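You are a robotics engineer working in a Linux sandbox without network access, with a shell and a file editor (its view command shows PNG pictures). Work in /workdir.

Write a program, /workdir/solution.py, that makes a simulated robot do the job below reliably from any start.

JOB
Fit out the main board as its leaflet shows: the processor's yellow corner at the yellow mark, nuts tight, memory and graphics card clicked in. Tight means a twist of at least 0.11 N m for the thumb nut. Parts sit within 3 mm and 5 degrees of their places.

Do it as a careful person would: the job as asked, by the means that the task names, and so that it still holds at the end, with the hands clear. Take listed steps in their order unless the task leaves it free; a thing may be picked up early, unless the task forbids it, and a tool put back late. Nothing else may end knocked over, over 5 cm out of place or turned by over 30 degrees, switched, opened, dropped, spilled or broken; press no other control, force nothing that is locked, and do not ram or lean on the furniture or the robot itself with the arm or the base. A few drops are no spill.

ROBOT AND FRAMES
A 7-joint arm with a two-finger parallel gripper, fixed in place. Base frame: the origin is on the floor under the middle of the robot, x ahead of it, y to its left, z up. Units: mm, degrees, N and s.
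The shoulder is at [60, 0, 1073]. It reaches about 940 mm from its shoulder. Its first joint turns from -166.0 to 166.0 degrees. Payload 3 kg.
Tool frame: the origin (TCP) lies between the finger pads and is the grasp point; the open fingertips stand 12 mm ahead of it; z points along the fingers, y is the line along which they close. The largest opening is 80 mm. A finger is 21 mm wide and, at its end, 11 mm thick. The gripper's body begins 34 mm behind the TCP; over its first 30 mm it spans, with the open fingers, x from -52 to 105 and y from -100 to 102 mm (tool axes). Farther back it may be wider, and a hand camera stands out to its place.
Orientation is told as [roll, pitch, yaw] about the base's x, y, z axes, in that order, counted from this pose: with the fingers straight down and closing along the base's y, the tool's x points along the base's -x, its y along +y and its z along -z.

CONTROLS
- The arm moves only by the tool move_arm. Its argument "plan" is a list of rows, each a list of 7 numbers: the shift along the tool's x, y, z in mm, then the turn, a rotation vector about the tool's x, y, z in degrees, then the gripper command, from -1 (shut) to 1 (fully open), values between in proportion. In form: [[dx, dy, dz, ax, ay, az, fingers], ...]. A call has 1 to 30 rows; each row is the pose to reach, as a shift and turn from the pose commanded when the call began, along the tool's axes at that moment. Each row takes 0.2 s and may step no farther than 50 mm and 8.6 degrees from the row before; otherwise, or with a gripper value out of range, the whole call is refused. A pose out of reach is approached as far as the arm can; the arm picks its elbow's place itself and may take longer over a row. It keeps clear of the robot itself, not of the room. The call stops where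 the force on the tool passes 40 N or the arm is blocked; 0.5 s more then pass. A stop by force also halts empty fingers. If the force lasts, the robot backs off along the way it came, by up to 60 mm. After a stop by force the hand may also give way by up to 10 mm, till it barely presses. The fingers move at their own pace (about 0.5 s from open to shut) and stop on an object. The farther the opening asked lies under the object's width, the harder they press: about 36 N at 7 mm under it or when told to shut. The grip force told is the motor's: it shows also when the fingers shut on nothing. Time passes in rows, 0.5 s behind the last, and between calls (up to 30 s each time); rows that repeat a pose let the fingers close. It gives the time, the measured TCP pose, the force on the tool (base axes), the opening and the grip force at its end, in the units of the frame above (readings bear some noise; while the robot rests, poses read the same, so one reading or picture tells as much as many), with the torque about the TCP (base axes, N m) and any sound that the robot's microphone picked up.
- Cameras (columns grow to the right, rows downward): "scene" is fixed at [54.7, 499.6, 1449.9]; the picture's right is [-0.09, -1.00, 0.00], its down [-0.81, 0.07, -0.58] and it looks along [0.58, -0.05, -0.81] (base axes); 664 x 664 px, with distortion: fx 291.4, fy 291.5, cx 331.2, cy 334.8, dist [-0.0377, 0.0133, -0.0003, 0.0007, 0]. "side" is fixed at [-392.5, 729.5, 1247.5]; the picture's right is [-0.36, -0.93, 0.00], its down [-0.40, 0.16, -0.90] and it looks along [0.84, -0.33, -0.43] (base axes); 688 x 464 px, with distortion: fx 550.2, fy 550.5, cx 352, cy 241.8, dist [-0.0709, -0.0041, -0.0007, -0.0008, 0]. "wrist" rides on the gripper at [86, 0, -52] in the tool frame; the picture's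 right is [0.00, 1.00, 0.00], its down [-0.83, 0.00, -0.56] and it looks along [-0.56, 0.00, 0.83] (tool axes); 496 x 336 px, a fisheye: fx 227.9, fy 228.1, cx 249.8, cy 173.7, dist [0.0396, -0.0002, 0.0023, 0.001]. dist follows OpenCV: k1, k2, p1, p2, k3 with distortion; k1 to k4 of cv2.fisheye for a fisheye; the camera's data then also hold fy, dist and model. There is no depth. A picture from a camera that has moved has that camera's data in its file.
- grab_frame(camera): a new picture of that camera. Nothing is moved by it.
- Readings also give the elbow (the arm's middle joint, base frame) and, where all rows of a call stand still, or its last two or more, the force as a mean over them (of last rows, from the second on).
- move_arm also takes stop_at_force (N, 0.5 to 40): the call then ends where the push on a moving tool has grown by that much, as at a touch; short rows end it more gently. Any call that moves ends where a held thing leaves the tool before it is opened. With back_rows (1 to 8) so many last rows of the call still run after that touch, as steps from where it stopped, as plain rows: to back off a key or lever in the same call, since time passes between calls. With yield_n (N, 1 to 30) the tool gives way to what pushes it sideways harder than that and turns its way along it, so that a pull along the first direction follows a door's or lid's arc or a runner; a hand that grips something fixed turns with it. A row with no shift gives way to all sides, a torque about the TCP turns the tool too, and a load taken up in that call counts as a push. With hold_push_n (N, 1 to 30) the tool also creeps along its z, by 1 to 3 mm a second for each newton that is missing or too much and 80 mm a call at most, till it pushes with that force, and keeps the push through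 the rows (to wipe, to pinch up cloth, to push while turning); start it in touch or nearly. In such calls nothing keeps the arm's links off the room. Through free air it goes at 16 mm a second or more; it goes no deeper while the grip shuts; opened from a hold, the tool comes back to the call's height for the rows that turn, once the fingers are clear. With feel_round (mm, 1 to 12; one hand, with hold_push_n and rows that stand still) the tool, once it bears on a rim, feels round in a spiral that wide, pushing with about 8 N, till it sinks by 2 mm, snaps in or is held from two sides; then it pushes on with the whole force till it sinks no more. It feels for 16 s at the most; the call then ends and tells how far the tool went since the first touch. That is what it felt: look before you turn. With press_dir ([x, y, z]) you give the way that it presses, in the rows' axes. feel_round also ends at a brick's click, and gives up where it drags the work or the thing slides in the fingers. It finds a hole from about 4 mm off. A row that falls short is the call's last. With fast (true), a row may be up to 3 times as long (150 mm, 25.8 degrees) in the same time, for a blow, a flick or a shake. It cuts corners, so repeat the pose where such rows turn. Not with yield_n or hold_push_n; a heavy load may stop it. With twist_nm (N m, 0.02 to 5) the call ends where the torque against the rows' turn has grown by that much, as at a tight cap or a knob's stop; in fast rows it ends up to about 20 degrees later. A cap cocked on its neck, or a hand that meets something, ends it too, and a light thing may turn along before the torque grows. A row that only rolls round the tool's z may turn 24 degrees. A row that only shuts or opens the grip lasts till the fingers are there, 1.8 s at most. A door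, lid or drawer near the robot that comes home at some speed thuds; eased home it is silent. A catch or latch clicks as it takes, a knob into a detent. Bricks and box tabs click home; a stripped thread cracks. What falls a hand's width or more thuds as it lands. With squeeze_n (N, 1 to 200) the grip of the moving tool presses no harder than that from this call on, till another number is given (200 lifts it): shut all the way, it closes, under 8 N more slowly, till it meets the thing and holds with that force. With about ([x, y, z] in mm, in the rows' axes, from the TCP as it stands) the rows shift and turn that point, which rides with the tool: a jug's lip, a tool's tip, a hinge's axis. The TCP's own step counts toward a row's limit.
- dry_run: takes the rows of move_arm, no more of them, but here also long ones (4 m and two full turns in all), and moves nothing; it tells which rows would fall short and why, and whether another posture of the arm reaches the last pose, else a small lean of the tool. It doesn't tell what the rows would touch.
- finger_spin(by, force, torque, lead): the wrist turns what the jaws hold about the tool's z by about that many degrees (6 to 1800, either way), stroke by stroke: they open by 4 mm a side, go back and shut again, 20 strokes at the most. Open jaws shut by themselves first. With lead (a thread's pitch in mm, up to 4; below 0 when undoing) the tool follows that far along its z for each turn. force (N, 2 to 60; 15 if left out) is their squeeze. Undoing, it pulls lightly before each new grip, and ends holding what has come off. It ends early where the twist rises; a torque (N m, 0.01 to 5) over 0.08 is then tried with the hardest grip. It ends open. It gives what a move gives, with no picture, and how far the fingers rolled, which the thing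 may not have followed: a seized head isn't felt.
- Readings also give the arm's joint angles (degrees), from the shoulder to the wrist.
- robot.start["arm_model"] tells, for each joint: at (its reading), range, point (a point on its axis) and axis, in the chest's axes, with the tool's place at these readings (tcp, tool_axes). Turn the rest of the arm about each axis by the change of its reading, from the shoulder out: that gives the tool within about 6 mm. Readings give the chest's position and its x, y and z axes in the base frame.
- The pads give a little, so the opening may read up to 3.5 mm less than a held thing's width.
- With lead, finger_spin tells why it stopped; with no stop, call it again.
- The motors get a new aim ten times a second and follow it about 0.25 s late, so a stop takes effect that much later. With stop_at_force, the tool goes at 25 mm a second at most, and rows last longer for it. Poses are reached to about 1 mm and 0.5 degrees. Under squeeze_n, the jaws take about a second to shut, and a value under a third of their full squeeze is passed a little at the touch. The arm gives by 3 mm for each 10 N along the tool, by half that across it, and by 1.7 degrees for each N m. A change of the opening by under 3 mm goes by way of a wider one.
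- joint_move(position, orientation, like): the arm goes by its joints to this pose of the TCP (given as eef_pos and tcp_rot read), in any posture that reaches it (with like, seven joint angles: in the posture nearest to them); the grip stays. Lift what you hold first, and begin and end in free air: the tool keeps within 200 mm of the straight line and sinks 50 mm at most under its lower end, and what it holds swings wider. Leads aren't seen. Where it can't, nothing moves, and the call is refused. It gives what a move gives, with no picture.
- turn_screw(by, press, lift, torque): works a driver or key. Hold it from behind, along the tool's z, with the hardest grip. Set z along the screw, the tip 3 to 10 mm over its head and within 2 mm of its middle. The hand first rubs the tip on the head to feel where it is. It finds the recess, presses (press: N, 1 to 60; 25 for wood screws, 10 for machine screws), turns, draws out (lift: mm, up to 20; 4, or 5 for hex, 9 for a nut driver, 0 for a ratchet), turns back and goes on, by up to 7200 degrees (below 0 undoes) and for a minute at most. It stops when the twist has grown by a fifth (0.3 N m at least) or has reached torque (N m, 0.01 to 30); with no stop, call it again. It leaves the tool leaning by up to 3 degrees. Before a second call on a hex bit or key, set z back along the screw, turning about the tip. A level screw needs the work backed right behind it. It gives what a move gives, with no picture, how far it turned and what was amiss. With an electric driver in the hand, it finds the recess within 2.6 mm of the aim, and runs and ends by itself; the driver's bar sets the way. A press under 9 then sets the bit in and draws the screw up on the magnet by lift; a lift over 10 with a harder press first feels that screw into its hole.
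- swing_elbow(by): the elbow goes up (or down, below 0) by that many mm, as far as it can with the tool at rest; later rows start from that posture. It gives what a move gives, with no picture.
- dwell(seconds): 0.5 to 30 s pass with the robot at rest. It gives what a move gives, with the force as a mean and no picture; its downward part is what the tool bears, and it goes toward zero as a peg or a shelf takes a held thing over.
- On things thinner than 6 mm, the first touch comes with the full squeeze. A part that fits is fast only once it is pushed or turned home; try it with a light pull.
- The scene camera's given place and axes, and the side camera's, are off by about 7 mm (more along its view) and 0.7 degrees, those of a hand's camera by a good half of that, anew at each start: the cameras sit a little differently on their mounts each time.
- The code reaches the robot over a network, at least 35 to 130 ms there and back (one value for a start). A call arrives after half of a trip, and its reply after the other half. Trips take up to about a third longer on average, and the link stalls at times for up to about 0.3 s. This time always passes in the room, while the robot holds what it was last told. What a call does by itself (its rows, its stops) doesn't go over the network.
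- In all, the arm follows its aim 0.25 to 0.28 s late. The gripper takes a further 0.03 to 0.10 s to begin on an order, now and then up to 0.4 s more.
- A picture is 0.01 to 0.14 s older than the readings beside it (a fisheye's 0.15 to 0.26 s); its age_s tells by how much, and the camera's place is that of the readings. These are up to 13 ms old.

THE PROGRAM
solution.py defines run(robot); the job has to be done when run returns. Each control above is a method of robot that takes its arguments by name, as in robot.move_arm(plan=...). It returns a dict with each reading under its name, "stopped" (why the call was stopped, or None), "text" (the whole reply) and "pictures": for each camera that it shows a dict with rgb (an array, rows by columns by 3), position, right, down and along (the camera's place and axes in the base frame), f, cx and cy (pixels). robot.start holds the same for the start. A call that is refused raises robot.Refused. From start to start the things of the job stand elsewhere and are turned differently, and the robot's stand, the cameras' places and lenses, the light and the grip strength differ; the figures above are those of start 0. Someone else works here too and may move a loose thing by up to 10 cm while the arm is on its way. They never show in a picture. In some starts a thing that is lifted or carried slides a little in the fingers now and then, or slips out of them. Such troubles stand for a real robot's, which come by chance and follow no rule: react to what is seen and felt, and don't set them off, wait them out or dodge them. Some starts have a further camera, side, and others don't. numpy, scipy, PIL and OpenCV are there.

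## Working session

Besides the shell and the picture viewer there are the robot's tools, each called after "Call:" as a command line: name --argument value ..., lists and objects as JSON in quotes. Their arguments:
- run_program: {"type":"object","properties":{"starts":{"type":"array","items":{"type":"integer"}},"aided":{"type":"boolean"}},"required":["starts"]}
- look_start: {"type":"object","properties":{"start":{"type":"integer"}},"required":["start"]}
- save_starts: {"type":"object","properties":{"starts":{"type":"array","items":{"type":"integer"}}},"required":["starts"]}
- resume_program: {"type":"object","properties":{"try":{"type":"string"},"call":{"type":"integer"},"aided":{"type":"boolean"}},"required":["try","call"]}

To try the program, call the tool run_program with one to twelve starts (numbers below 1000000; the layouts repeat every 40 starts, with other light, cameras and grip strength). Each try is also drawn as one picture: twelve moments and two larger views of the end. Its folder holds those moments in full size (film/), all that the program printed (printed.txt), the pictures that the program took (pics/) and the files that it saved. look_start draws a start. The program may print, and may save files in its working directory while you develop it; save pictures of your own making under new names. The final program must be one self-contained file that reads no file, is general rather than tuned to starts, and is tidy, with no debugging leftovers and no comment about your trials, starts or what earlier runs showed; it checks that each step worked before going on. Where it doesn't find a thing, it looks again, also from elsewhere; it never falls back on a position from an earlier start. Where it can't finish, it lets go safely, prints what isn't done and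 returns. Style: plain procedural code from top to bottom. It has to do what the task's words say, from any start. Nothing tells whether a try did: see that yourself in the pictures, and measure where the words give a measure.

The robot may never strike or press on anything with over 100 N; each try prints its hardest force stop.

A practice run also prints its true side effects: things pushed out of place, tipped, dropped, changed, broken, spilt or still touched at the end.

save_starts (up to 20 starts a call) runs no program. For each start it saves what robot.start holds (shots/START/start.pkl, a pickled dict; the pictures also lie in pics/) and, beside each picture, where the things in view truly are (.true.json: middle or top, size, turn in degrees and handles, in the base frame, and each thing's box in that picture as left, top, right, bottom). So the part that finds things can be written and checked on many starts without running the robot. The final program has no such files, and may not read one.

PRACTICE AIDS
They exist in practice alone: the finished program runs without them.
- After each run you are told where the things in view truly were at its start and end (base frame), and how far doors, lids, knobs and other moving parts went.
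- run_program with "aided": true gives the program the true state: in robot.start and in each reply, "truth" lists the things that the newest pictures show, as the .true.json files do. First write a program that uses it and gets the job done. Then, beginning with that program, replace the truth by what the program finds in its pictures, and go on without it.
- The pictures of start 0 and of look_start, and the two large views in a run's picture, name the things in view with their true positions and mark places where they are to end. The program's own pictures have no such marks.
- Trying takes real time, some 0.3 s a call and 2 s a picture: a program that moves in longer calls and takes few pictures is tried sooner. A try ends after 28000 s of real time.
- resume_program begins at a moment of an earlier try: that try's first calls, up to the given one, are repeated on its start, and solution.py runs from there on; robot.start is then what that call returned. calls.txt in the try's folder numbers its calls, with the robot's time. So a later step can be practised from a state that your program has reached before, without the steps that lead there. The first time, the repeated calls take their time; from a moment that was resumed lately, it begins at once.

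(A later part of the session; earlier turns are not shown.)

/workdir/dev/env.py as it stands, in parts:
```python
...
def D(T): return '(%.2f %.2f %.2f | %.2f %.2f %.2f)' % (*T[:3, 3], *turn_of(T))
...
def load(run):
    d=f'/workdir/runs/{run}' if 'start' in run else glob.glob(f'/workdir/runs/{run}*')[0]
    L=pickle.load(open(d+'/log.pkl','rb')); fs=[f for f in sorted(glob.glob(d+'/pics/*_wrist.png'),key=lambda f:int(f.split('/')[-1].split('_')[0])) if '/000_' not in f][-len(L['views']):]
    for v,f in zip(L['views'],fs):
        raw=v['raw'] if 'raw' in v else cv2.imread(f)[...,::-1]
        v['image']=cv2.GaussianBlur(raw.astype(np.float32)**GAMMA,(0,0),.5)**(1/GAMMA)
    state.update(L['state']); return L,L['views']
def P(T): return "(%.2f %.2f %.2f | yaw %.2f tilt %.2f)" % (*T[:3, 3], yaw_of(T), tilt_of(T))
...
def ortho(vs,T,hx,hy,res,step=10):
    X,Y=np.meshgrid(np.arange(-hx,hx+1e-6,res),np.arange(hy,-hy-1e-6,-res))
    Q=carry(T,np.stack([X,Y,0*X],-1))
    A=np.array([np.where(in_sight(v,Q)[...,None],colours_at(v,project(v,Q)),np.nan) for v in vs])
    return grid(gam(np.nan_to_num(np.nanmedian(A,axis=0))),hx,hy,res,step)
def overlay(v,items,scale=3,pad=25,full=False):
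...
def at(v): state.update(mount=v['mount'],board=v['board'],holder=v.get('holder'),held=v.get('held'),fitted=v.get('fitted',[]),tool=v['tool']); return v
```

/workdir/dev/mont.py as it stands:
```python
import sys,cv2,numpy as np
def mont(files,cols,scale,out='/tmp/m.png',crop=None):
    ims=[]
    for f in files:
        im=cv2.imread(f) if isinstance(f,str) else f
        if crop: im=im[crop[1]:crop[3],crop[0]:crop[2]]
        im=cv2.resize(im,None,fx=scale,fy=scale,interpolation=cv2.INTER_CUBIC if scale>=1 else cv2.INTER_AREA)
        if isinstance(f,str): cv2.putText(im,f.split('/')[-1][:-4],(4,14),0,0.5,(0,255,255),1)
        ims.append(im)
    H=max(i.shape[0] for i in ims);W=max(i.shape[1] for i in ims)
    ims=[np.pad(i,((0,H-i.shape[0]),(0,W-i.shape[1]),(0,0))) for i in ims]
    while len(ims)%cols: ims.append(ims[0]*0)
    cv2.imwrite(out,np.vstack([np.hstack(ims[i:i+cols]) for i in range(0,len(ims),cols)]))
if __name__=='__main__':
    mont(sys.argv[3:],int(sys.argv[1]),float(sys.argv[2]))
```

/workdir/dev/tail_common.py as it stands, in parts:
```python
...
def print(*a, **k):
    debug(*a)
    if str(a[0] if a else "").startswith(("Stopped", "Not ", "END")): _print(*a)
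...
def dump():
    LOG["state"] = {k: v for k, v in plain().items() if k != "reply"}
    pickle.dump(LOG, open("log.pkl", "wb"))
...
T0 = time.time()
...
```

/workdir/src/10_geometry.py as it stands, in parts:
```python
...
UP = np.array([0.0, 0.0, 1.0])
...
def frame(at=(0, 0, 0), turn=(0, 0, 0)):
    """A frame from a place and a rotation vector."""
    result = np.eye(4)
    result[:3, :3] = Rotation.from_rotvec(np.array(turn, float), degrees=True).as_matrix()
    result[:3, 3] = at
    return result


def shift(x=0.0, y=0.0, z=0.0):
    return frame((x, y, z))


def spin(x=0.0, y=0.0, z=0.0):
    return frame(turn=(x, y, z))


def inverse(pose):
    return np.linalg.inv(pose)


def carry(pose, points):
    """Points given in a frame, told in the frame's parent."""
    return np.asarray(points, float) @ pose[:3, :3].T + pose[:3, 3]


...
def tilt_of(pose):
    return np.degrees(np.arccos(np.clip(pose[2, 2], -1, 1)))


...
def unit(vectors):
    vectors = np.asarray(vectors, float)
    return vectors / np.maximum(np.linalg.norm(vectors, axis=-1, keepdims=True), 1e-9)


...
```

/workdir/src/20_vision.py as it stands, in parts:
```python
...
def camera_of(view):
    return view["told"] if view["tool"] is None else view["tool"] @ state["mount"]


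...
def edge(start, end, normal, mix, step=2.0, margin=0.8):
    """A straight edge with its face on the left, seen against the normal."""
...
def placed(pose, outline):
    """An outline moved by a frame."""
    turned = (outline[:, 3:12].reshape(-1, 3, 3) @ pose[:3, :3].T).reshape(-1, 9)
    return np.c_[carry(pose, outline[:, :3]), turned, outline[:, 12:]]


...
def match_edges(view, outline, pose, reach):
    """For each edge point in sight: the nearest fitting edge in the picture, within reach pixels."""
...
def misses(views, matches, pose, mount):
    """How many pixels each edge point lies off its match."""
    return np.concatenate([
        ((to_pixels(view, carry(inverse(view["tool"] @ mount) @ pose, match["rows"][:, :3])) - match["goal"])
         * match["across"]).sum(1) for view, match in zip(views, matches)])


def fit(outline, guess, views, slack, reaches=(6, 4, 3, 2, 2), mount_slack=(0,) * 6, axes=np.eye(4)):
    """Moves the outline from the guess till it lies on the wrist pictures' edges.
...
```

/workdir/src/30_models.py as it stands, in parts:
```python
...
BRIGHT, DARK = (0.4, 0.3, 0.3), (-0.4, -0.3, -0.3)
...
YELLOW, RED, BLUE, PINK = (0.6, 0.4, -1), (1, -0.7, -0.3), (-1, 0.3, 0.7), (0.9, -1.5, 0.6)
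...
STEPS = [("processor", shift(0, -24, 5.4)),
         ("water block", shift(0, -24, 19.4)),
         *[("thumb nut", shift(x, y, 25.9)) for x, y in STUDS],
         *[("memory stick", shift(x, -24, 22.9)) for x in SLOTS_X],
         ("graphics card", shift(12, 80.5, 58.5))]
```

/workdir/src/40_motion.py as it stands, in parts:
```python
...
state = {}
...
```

View /tmp/m.png

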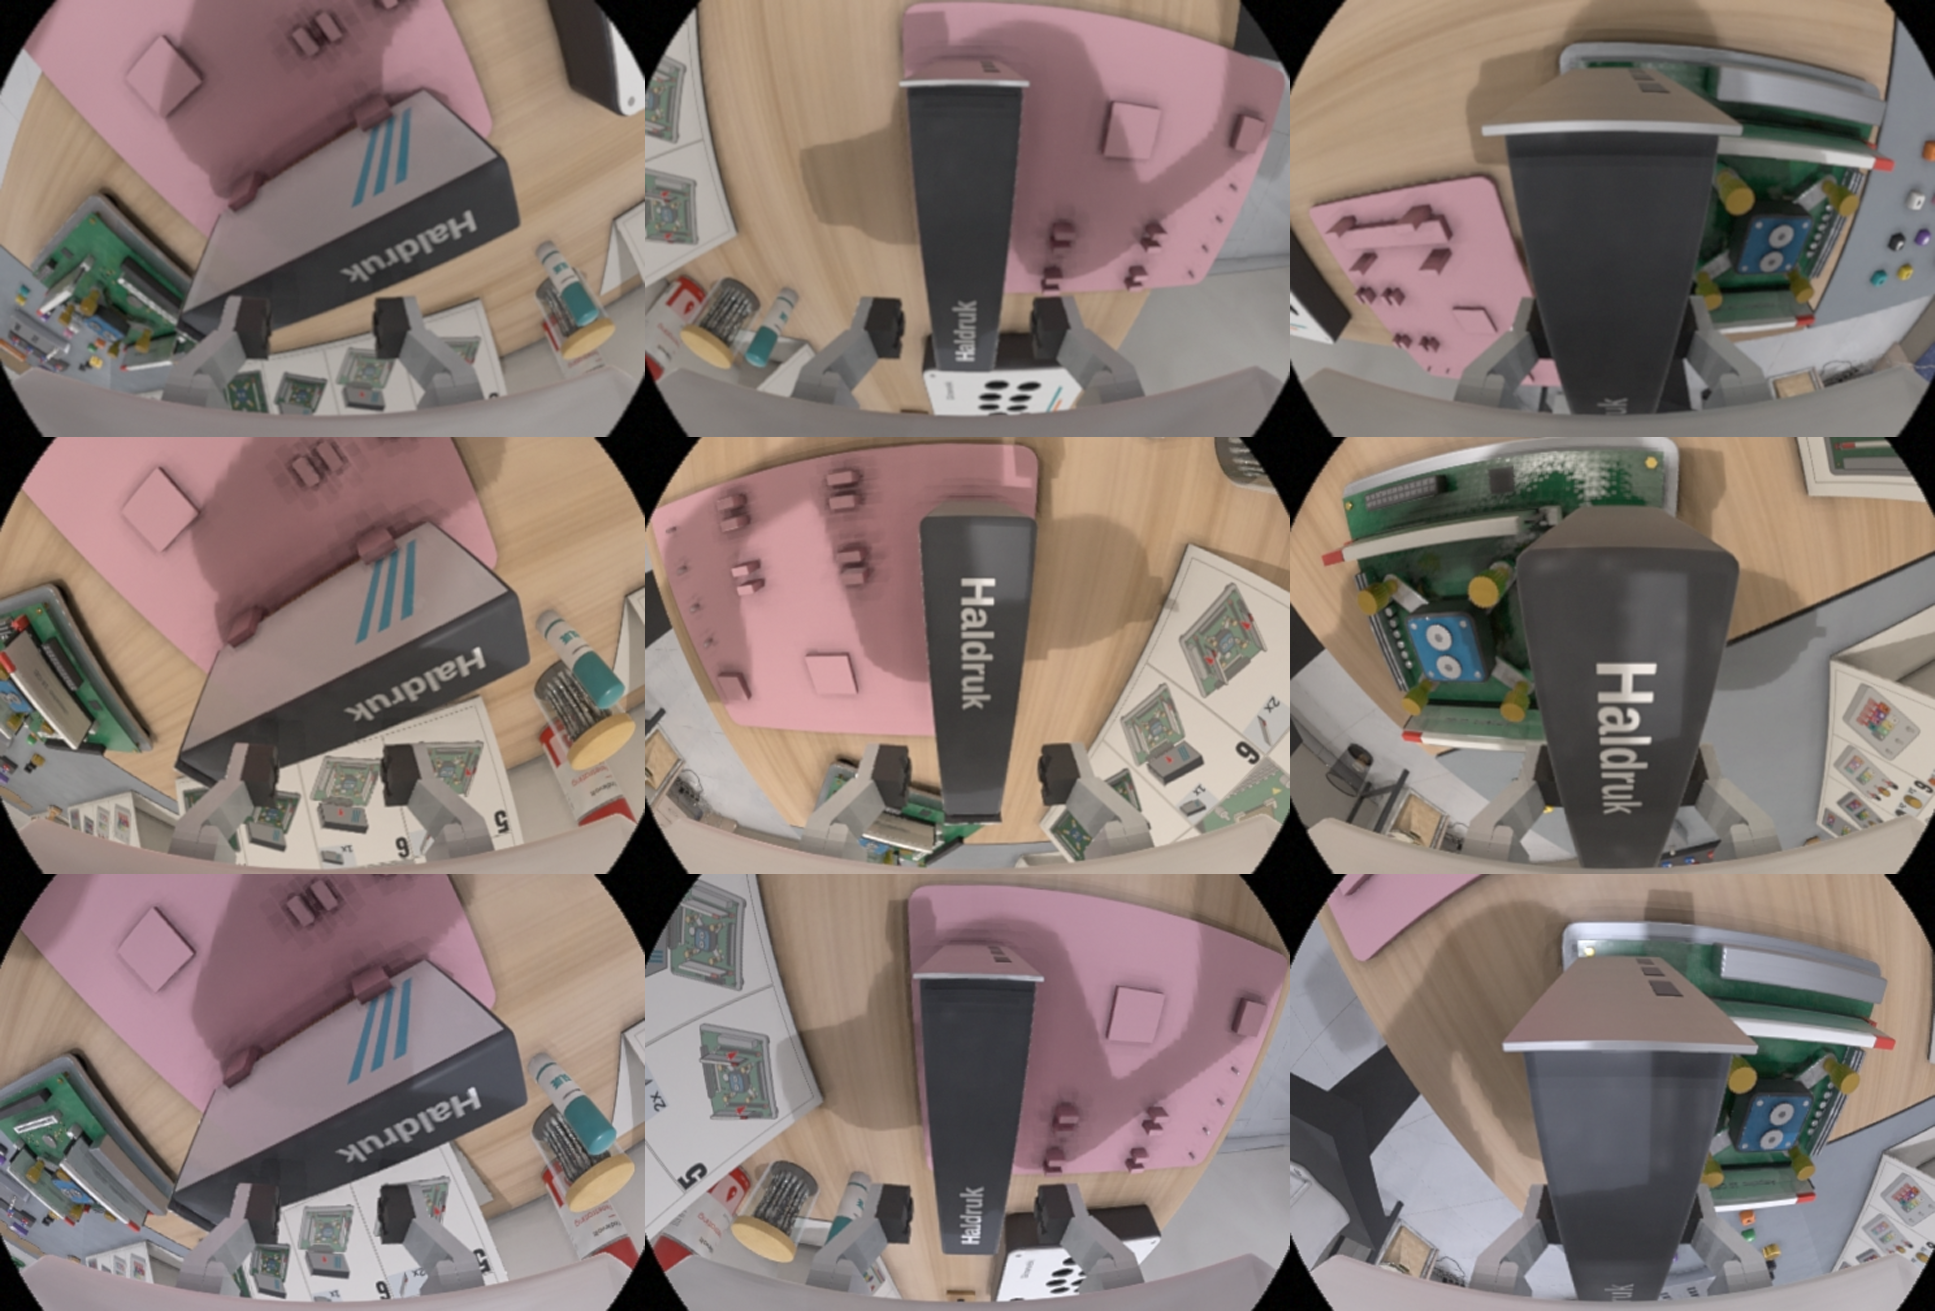

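```bash
cd /workdir && cat > /tmp/a.py <<'E'
exec(open('/workdir/dev/env.py').read())
import pickle
out={}
for r in ('020_start35','020_start7','020_start3','020_start8','020_start16','020_start42','020_start5','020_start6','019_start13','019_start15','019_start36'):
    L,V=load(r)
    k=[i for i,v in enumerate(V) if v['held'] and v['held']['kind']=='graphics card'][0]
    h=V[k]['held']; at(V[k-1])
    T,s=fit(card_outline,h['from'],[V[k-2],V[k-1]],(3,3,2,2,1,2))
    print(r,k,P(T),'%.2f'%s,D(inverse(h['gripped'])), 'in holder',D(inverse(V[k-1]['holder'])@T))
    out[r]=dict(T=T,views=[V[k-2],V[k-1]],inhand=[v for v in V[k:] if v['held'] and v['held']['kind']=='graphics card'][:6],gripped=h['gripped'],mount=V[k]['mount'])
pickle.dump(out,open('/tmp/cards.pkl','wb'))
ims=[]
for r in ('020_start7','020_start16'):
    c=out[r]; v=at(c['views'][1]); ims.append(ortho([v],c['T']@shift(-36,0,47.2),40,14,.1,5))
    v=at(c['inhand'][0]); ims.append(ortho([v],v['tool']@c['gripped']@shift(-36,0,47.2),40,14,.1,5))
for r in ('020_start35','020_start3'):
    c=out[r]; v=at(c['inhand'][0]); ims.append(ortho([v],v['tool']@c['gripped']@shift(86.3,0,0)@spin(y=90),64,22.4,.16,10))
mont(ims,2,1)
E
python /tmp/a.py
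```

```text
020_start35 77 (346.71 725.14 803.79 | yaw -45.69 tilt 0.28) 0.69 (8.18 0.22 36.16 | -179.94 -0.41 0.01) in holder (1.42 117.51 54.80 | -0.02 0.28 -0.12)
020_start7 72 (501.26 647.45 805.13 | yaw -41.33 tilt 0.41) 0.73 (-7.71 -0.11 36.35 | 0.07 -179.87 -0.02) in holder (1.61 117.90 56.14 | -0.06 0.40 -0.24)
020_start3 71 (342.69 722.56 803.23 | yaw -45.04 tilt 0.17) 0.72 (7.66 -0.42 35.42 | -179.95 -0.20 -0.38) in holder (2.56 117.41 54.24 | -0.09 0.14 -0.26)
020_start8 73 (800.60 241.76 804.89 | yaw -92.38 tilt 0.23) 0.68 (7.95 0.27 36.28 | -179.88 0.32 -0.47) in holder (2.63 117.47 55.89 | 0.07 0.22 -0.49)
020_start16 84 (491.41 653.12 805.40 | yaw -43.73 tilt 0.43) 0.72 (8.36 -0.16 35.54 | 179.84 -0.27 0.36) in holder (2.43 118.49 56.42 | -0.01 0.43 -0.38)
020_start42 87 (491.98 651.14 804.40 | yaw -47.30 tilt 0.17) 0.71 (-7.49 -0.22 36.39 | -0.12 -179.94 -0.57) in holder (3.34 117.72 55.41 | -0.03 0.17 -0.54)
020_start5 81 (362.78 718.47 806.06 | yaw -46.38 tilt 1.43) 0.67 (8.32 0.27 35.48 | 179.91 -0.36 0.09) in holder (4.13 117.19 57.06 | 1.41 0.24 -0.81)
020_start6 104 (378.31 710.36 804.36 | yaw -49.70 tilt 0.29) 0.71 (7.86 0.17 36.01 | 180.00 0.45 -0.27) in holder (1.99 117.75 55.37 | -0.26 0.12 -0.42)
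019_start13 90 (463.01 671.61 804.78 | yaw -49.37 tilt 0.23) 0.72 (8.41 0.14 35.78 | -179.80 0.24 -0.21) in holder (2.57 117.49 55.80 | -0.04 0.23 -0.63)
019_start15 77 (544.54 618.98 804.71 | yaw -44.83 tilt 0.24) 0.71 (-8.15 -0.01 35.12 | 0.10 179.93 -0.30) in holder (3.21 118.34 55.72 | -0.16 0.18 -0.71)
019_start36 74 (452.37 677.20 804.15 | yaw -43.11 tilt 0.30) 0.76 (-8.74 -0.44 36.23 | 0.29 179.91 -0.24) in holder (1.37 117.63 55.16 | 0.00 0.30 -0.49)
```

View /tmp/m.png

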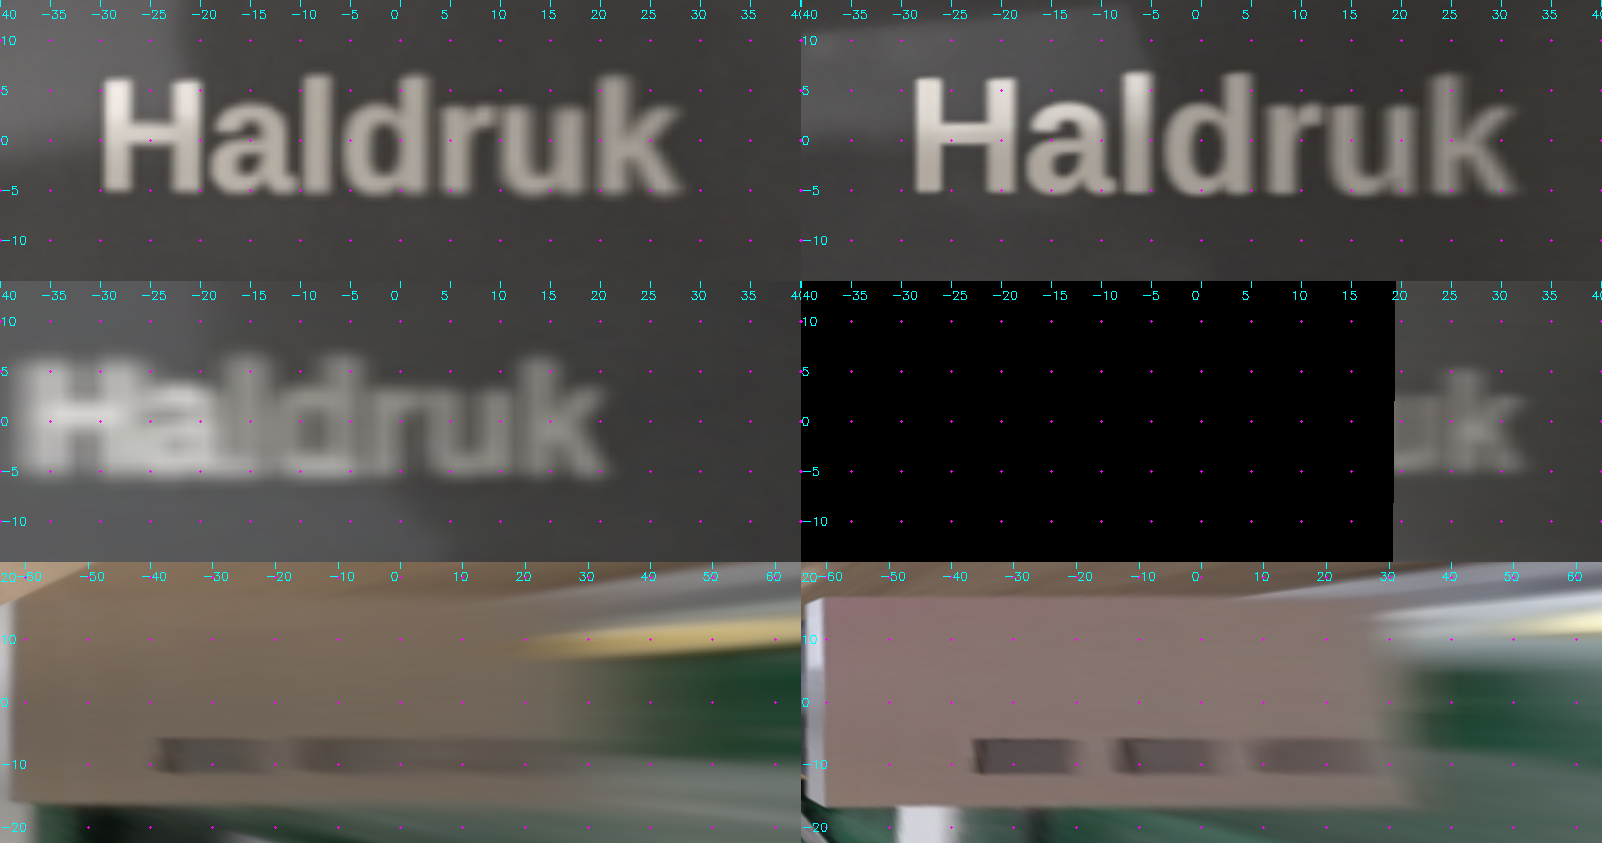

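```bash
cd /workdir && cat >> dev/env.py <<'E'
def joint(build,par,groups,reach=(4,3,2,2,2),fixed=(),pslack=2.0):
    """groups: dicts with views,T,slack(,T0 prior centre); shared shape parameters"""
    keys=[k for k in par if k not in fixed]; nk=len(keys)
    for rr in reach:
        o0=build(par); os_=[build({**par,k:par[k]+.002}) for k in keys]; data=[]
        for g in groups:
            state['mount']=g['views'][0]['mount']; vs=g['views']; T=g['T']; g.setdefault('T0',T); g.setdefault('acc',np.zeros(6))
            eyes=[carry(inverse(T),camera_of(v)[:3,3]) for v in vs]
            tab=lambda o,e:(o(e) if callable(o) else o)
            ms=[match_edges(v,np.c_[tab(o0,e),np.arange(len(tab(o0,e)))],T,rr) for v,e in zip(vs,eyes)]
            w=np.concatenate([m['weight'] for m in ms]); r=misses(vs,ms,T,state['mount'])
            Jp=np.array([(misses(vs,ms,T@frame(d[:3],d[3:]),state['mount'])-r)/.002 for d in np.eye(6)*.002]).T
            Jk=np.zeros((len(r),nk))
            for i,o in enumerate(os_):
                ts=[tab(o,e) for e in eyes]
                if all(len(t)==len(tab(o0,e)) for t,e in zip(ts,eyes)): Jk[:,i]=(misses(vs,[dict(m,rows=t[m['rows'][:,15].astype(int)]) for m,t in zip(ms,ts)],T,state['mount'])-r)/.002
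            data.append((w,r,Jp,Jk))
        n=nk+6*len(groups); s=np.zeros(n)
        for sc in rr*np.array([.6,.4,.25,.2,.2]):
            H=np.zeros((n,n)); b=np.zeros(n); H[range(nk),range(nk)]=pslack**-2
            for j,(g,(w,r,Jp,Jk)) in enumerate(zip(groups,data)):
                ix=np.r_[:nk,nk+6*j:nk+6*j+6]; J=np.c_[Jk,Jp]; e=r+J@s[ix]; t=w/(1+(e/sc)**2)**2
                H[np.ix_(ix,ix)]+=J.T@(J*t[:,None]); b[ix]+=J.T@(t*r); pr=1/np.array(g['slack'],float)**2
                H[ix[nk:],ix[nk:]]+=pr; b[ix[nk:]]+=pr*g['acc']; g['share']=np.mean(w*np.exp(-.5*(e/.7)**2))
            s=-np.linalg.solve(H,b)
        par={**par,**{k:par[k]+s[i] for i,k in enumerate(keys)}}
        for j,g in enumerate(groups): d=s[nk+6*j:nk+6*j+6]; g['T']=g['T']@frame(d[:3],d[3:]); g['acc']=g['acc']+d
    sd=np.sqrt(np.diag(np.linalg.inv(H)))*.5
    print(' '.join(f'{k}={par[k]:.2f}({sd[i]:.2f})' for i,k in enumerate(keys)))
    return par
E
cat > /tmp/a.py <<'E'
exec(open('/workdir/dev/env.py').read())
import pickle
out=pickle.load(open('/tmp/cards.pkl','rb')); ims=[]
for r,c in out.items():
    L,V=load(r)
    k=[i for i,v in enumerate(V) if v['held'] and v['held']['kind']=='graphics card'][-1]
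    c['after']=[]
    if len(L['state']['fitted'])==9:
        c['after']=[v for v in V[k+1:] if 'check_fitted' in v['tag'] or 'check_board' in v['tag']][:3]
        c['seat']=V[k+2]['board']@STEPS[-1][1]
    print(r,[(v['n'],v['tag'][-22:]) for v in c['after']])
    c['before']=[]
pickle.dump(out,open('/tmp/cards.pkl','wb'))
for r in ('020_start42','020_start5','020_start3'):
    c=out[r]
    for v in (c['after']*2)[:2]: at(v); ims.append(overlay(v,[(card_outline,c['seat'])],2,full=True))
mont(ims,2,.9)
E
python /tmp/a.py
```

```text
020_start35 []
020_start7 []
020_start3 [(73, 't/install/check_fitted')]
020_start8 []
020_start16 []
020_start42 [(89, 't/install/check_fitted'), (91, 'cover/check_board/look'), (93, 'cover/check_board/look')]
020_start5 [(83, 't/install/check_fitted'), (85, 'cover/check_board/look'), (87, 'cover/check_board/look')]
020_start6 [(106, 't/install/check_fitted'), (107, 'tall/check_fitted/look')]
019_start13 [(92, 't/install/check_fitted')]
019_start15 [(79, 't/install/check_fitted'), (80, 'tall/check_fitted/look')]
019_start36 [(78, 't/install/check_fitted'), (79, 'tall/check_fitted/look'), (81, 'cover/check_board/look')]
```

View /tmp/m.png

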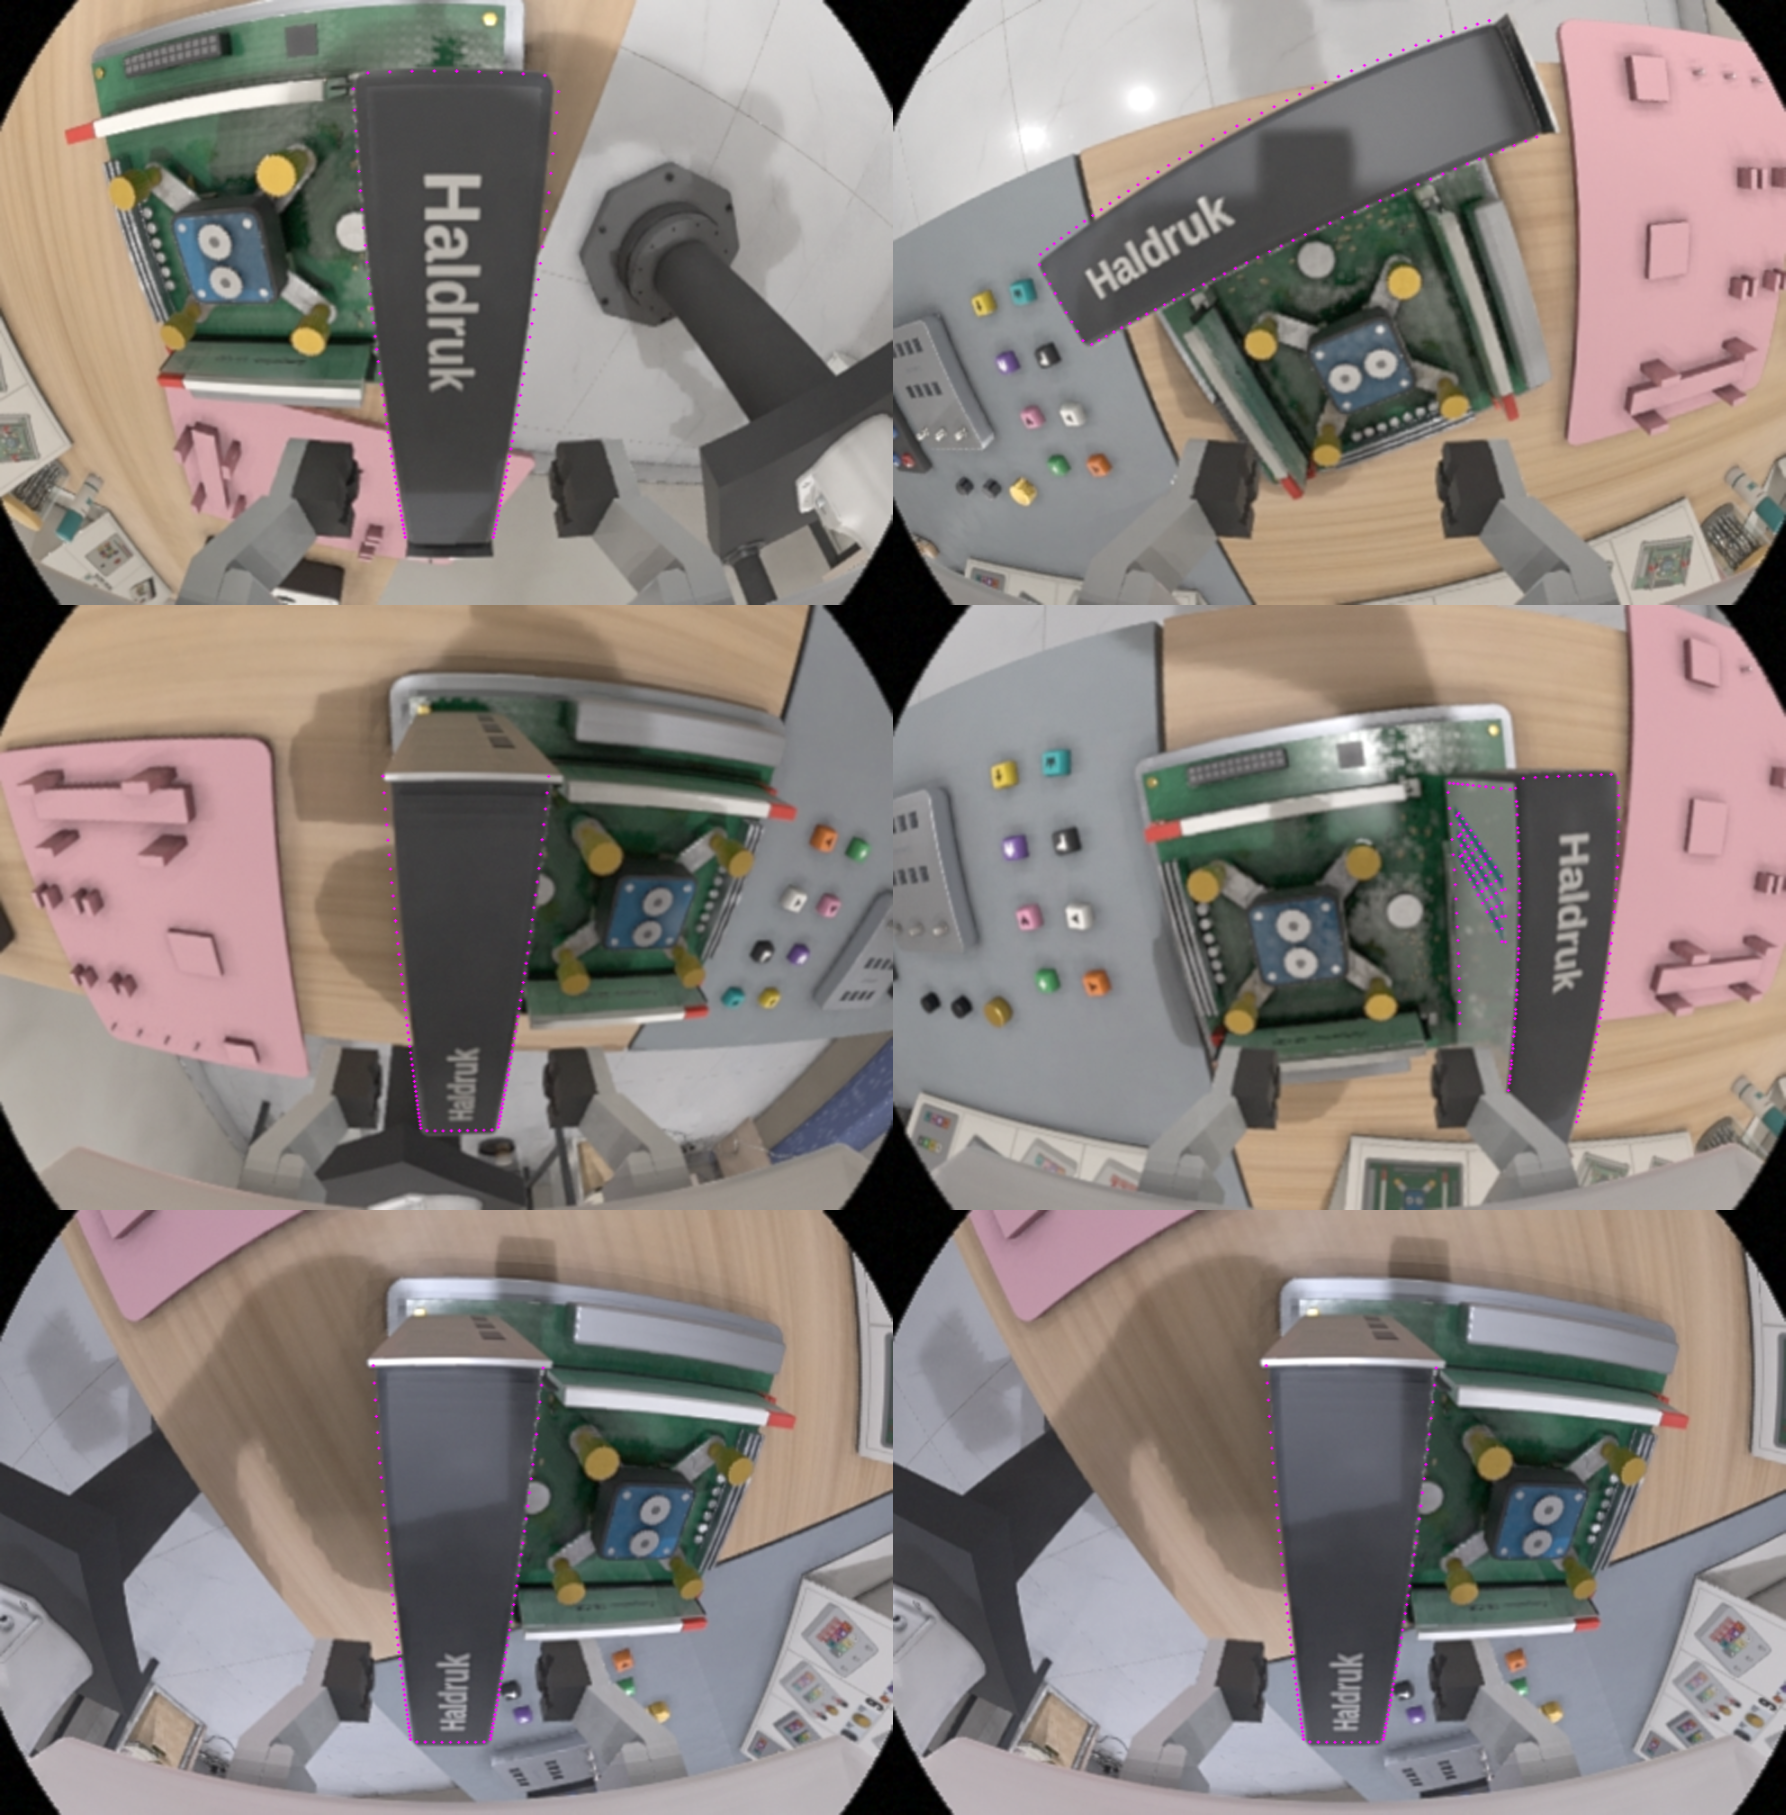

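```bash
cd /workdir && cat > /tmp/cardfit.py <<'E'
exec(open('/workdir/dev/env.py').read())
import pickle
out=pickle.load(open('/tmp/cards.pkl','rb'))
def E(a,b,n,mix,k):
    return edge(a,b,np.array(n,float),mix,step=(np.linalg.norm(np.subtract(a,b))-.8)/k,margin=.4)
def build(p):
    def o(eye):
        R=[]
        for i in range(3):
            x=p['sx']+i*p['sd']; c=[(x,-27),(x+p['sw'],-27),(x+p['sw']+p['sl'],33.9),(x+p['sl'],33.9)]
            R+= [placed(shift(y=p['py'])@spin(x=90),E((*a,0),(*b,0),UP,BLUE,k)) for a,b,k in ((c[1],c[2],8),(c[3],c[0],8))]
            R+= [placed(shift(y=p['py'])@spin(x=90),e) for e in (E((x,p['s0'],0),(x+5,p['s0'],0),UP,BLUE,1),E((x+24.7,p['s1'],0),(x+19.7,p['s1'],0),UP,BLUE,1))]
        c=[(p['p0'],p['p2']),(p['p1'],p['p2']),(p['p1'],p['p3']),(p['p0'],p['p3'])]
        R+=[placed(shift(y=p['py'])@spin(x=90),E((*a,0),(*b,0),UP,BRIGHT,k)) for a,b,k in zip(c,c[1:]+c[:1],(16,8,16,8))]
        for i,(x,top) in enumerate((('h1','ht'),('h2','ht'),('l','lt'),('d','lt'),('k','lt'))):
            x=p[x]; w=p['w']/2; z=p['zl']; lo=p['lb'] if i!=3 else p['lb']
            ys={0:((-5,6),(2.2,6)),1:((2.2,6),(-1.5,6)),2:((3.3,6.5),(-3,6.5)),3:((3.6,6.5),(-4,6.5)),4:((3.6,6.5),(3,6.5))}[i]
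            R+=[E((x-w,ys[0][1],z),(x-w,ys[0][0],z),UP,BRIGHT,4 if ys[0][0]<0 else 2),E((x+w,ys[1][0],z),(x+w,ys[1][1],z),UP,BRIGHT,4 if ys[1][0]<0 else 2),
                E((x+w,p[top],z),(x-w,p[top],z),UP,BRIGHT,1),E((x-w,lo,z),(x+w,lo,z),UP,BRIGHT,1)]
        # rounded body
        r=p['r']
        for a,b,k in (((78,p['y1']-r,p['zt']-r),(-80,p['y1']-r,p['zt']-r),24),((p['x0']+r,14,p['zt']-r),(p['x0']+r,-14,p['zt']-r),7),((-80,p['y0']+r,p['zt']-r),(78,p['y0']+r,p['zt']-r),24)):
            e=E(a,b,UP,DARK,k); sight=unit(eye-e[:,:3]); inward=unit(np.cross(sight,e[:,3:6]))
            if inward[0,2]>0.05: continue
            e[:,:3]-=r*inward; e[:,6:9]=inward; e[:,9:12]=sight; R.append(e)
        if eye[0]>75:
            z=p['zb']; R+=[E((p['b0'],17,z),(p['b0'],-17,z),UP,BRIGHT,12),E((p['b0']-.2,p['by0'],z),(p['b0']+1.2,p['by0'],z),UP,BRIGHT,2),E((p['b0']+1.2,p['by1'],z),(p['b0']-.2,p['by1'],z),UP,BRIGHT,2)]
        if eye[0]>88:
            for i in range(3):
                z1=p['q1']-i*p['qd']; z0=p['q0']-i*p['qd']; c=[(p['qy0'],z0),(p['qy1'],z0),(p['qy1'],z1),(p['qy0'],z1)]
                R+=[E((p['qx'],*a),(p['qx'],*b),(1,0,0),DARK,k) for a,b,k in zip(c,c[1:]+c[:1],(2,3,2,3))]
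        return np.vstack(R)
    return o
par=dict(sx=-70.15,sd=10.05,sw=5.3,sl=19.4,s0=-27,s1=33.9,py=-18.5,p0=-82.8,p1=80.7,p2=-41,p3=46.9,h1=-64.2,h2=-57.3,l=-44.2,d=-34.5,k=-14.6,w=2.8,zl=47.2,lb=-5.1,ht=6.1,lt=6.6,r=3,y0=-18.5,y1=18.5,zt=47.2,x0=-86,zb=56,b0=84.6,by0=-18.5,by1=18.5,qx=86.2,q1=33,q0=17,qd=21,qy0=-12.5,qy1=-6.5)
if __name__=='__main__':
    G=[]
    for r,c in out.items():
        G.append(dict(n=r+' pick',views=c['views'],T=c['T'],slack=(3,3,2,2,1,2)))
        if c['after']: G.append(dict(n=r+' seat',views=c['after'],T=c['seat'],slack=(.3,.5,.15,.5,.1,.2)))
    par=joint(build,par,G,reach=(6,5,4,3,2,2,2),fixed=('r',))
    for g in G: print(g['n'],'%.2f'%g['share'],D(inverse(g['T0'])@g['T']),'%.2f'%g['T'][2,3],'%.2f'%tilt_of(g['T']))
    pickle.dump((par,G),open('/tmp/cardpar.pkl','wb'))
E
python /tmp/cardfit.py
```

```text
sx=-70.36(0.09) sd=9.97(0.02) sw=5.48(0.03) sl=19.13(0.08) s0=-30.30(0.29) s1=33.07(0.13) py=-18.87(0.11) p0=-84.16(0.07) p1=79.93(0.14) p2=-43.05(0.26) p3=45.94(0.11) h1=-66.30(0.06) h2=-59.58(0.06) l=-47.09(0.07) d=-37.84(0.07) k=-18.61(0.07) w=2.22(0.03) zl=50.06(0.05) lb=-5.70(0.11) ht=4.61(0.11) lt=5.21(0.11) y0=-18.82(0.10) y1=17.90(0.10) zt=49.82(0.06) x0=-87.10(0.07) zb=56.73(0.32) b0=83.24(0.08) by0=-18.76(0.14) by1=17.59(0.14) qx=84.56(0.14) q1=32.51(0.75) q0=16.57(0.81) qd=24.63(0.59) qy0=-13.05(0.17) qy1=-6.82(0.14)
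020_start35 pick 0.87 (1.01 0.65 1.15 | 0.35 -0.14 -0.15) 804.94 0.36
020_start7 pick 0.91 (1.00 0.71 0.73 | 0.21 -0.32 -0.32) 805.85 0.18
020_start3 pick 0.87 (0.91 0.61 1.14 | 0.27 -0.19 -0.09) 804.37 0.19
020_start3 seat 0.83 (0.05 0.16 0.01 | -0.02 0.02 0.14) 825.43 0.03
020_start8 pick 0.84 (1.02 0.65 0.67 | 0.30 -0.19 -0.27) 805.56 0.37
020_start16 pick 0.87 (1.12 0.69 0.83 | 0.24 -0.38 -0.34) 806.22 0.23
020_start42 pick 0.87 (1.00 0.60 1.08 | 0.32 -0.18 -0.22) 805.48 0.30
020_start42 seat 0.77 (0.36 0.11 -0.11 | -0.08 -0.00 0.08) 826.12 0.08
020_start5 pick 0.83 (0.68 0.81 -0.97 | -0.80 -0.27 -0.19) 805.11 0.61
020_start5 seat 0.80 (-0.36 0.07 0.02 | 0.20 -0.03 -0.31) 825.40 0.21
020_start6 pick 0.89 (0.97 0.62 1.01 | 0.34 -0.07 -0.19) 805.36 0.10
020_start6 seat 0.84 (-0.52 -0.03 0.09 | 0.23 -0.04 0.18) 826.42 0.23
019_start13 pick 0.90 (1.03 0.71 0.75 | 0.24 -0.14 -0.22) 805.53 0.22
019_start13 seat 0.83 (-0.06 0.07 -0.00 | -0.02 -0.01 -0.24) 826.46 0.02
019_start15 pick 0.86 (0.94 0.64 1.13 | 0.32 -0.08 -0.12) 805.84 0.18
019_start15 seat 0.77 (0.16 0.06 -0.02 | -0.01 0.01 -0.02) 826.56 0.01
019_start36 pick 0.93 (1.08 0.75 0.81 | 0.27 -0.26 -0.24) 804.95 0.27
019_start36 seat 0.80 (0.25 -0.65 -0.04 | 0.13 -0.03 0.19) 825.73 0.14
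```

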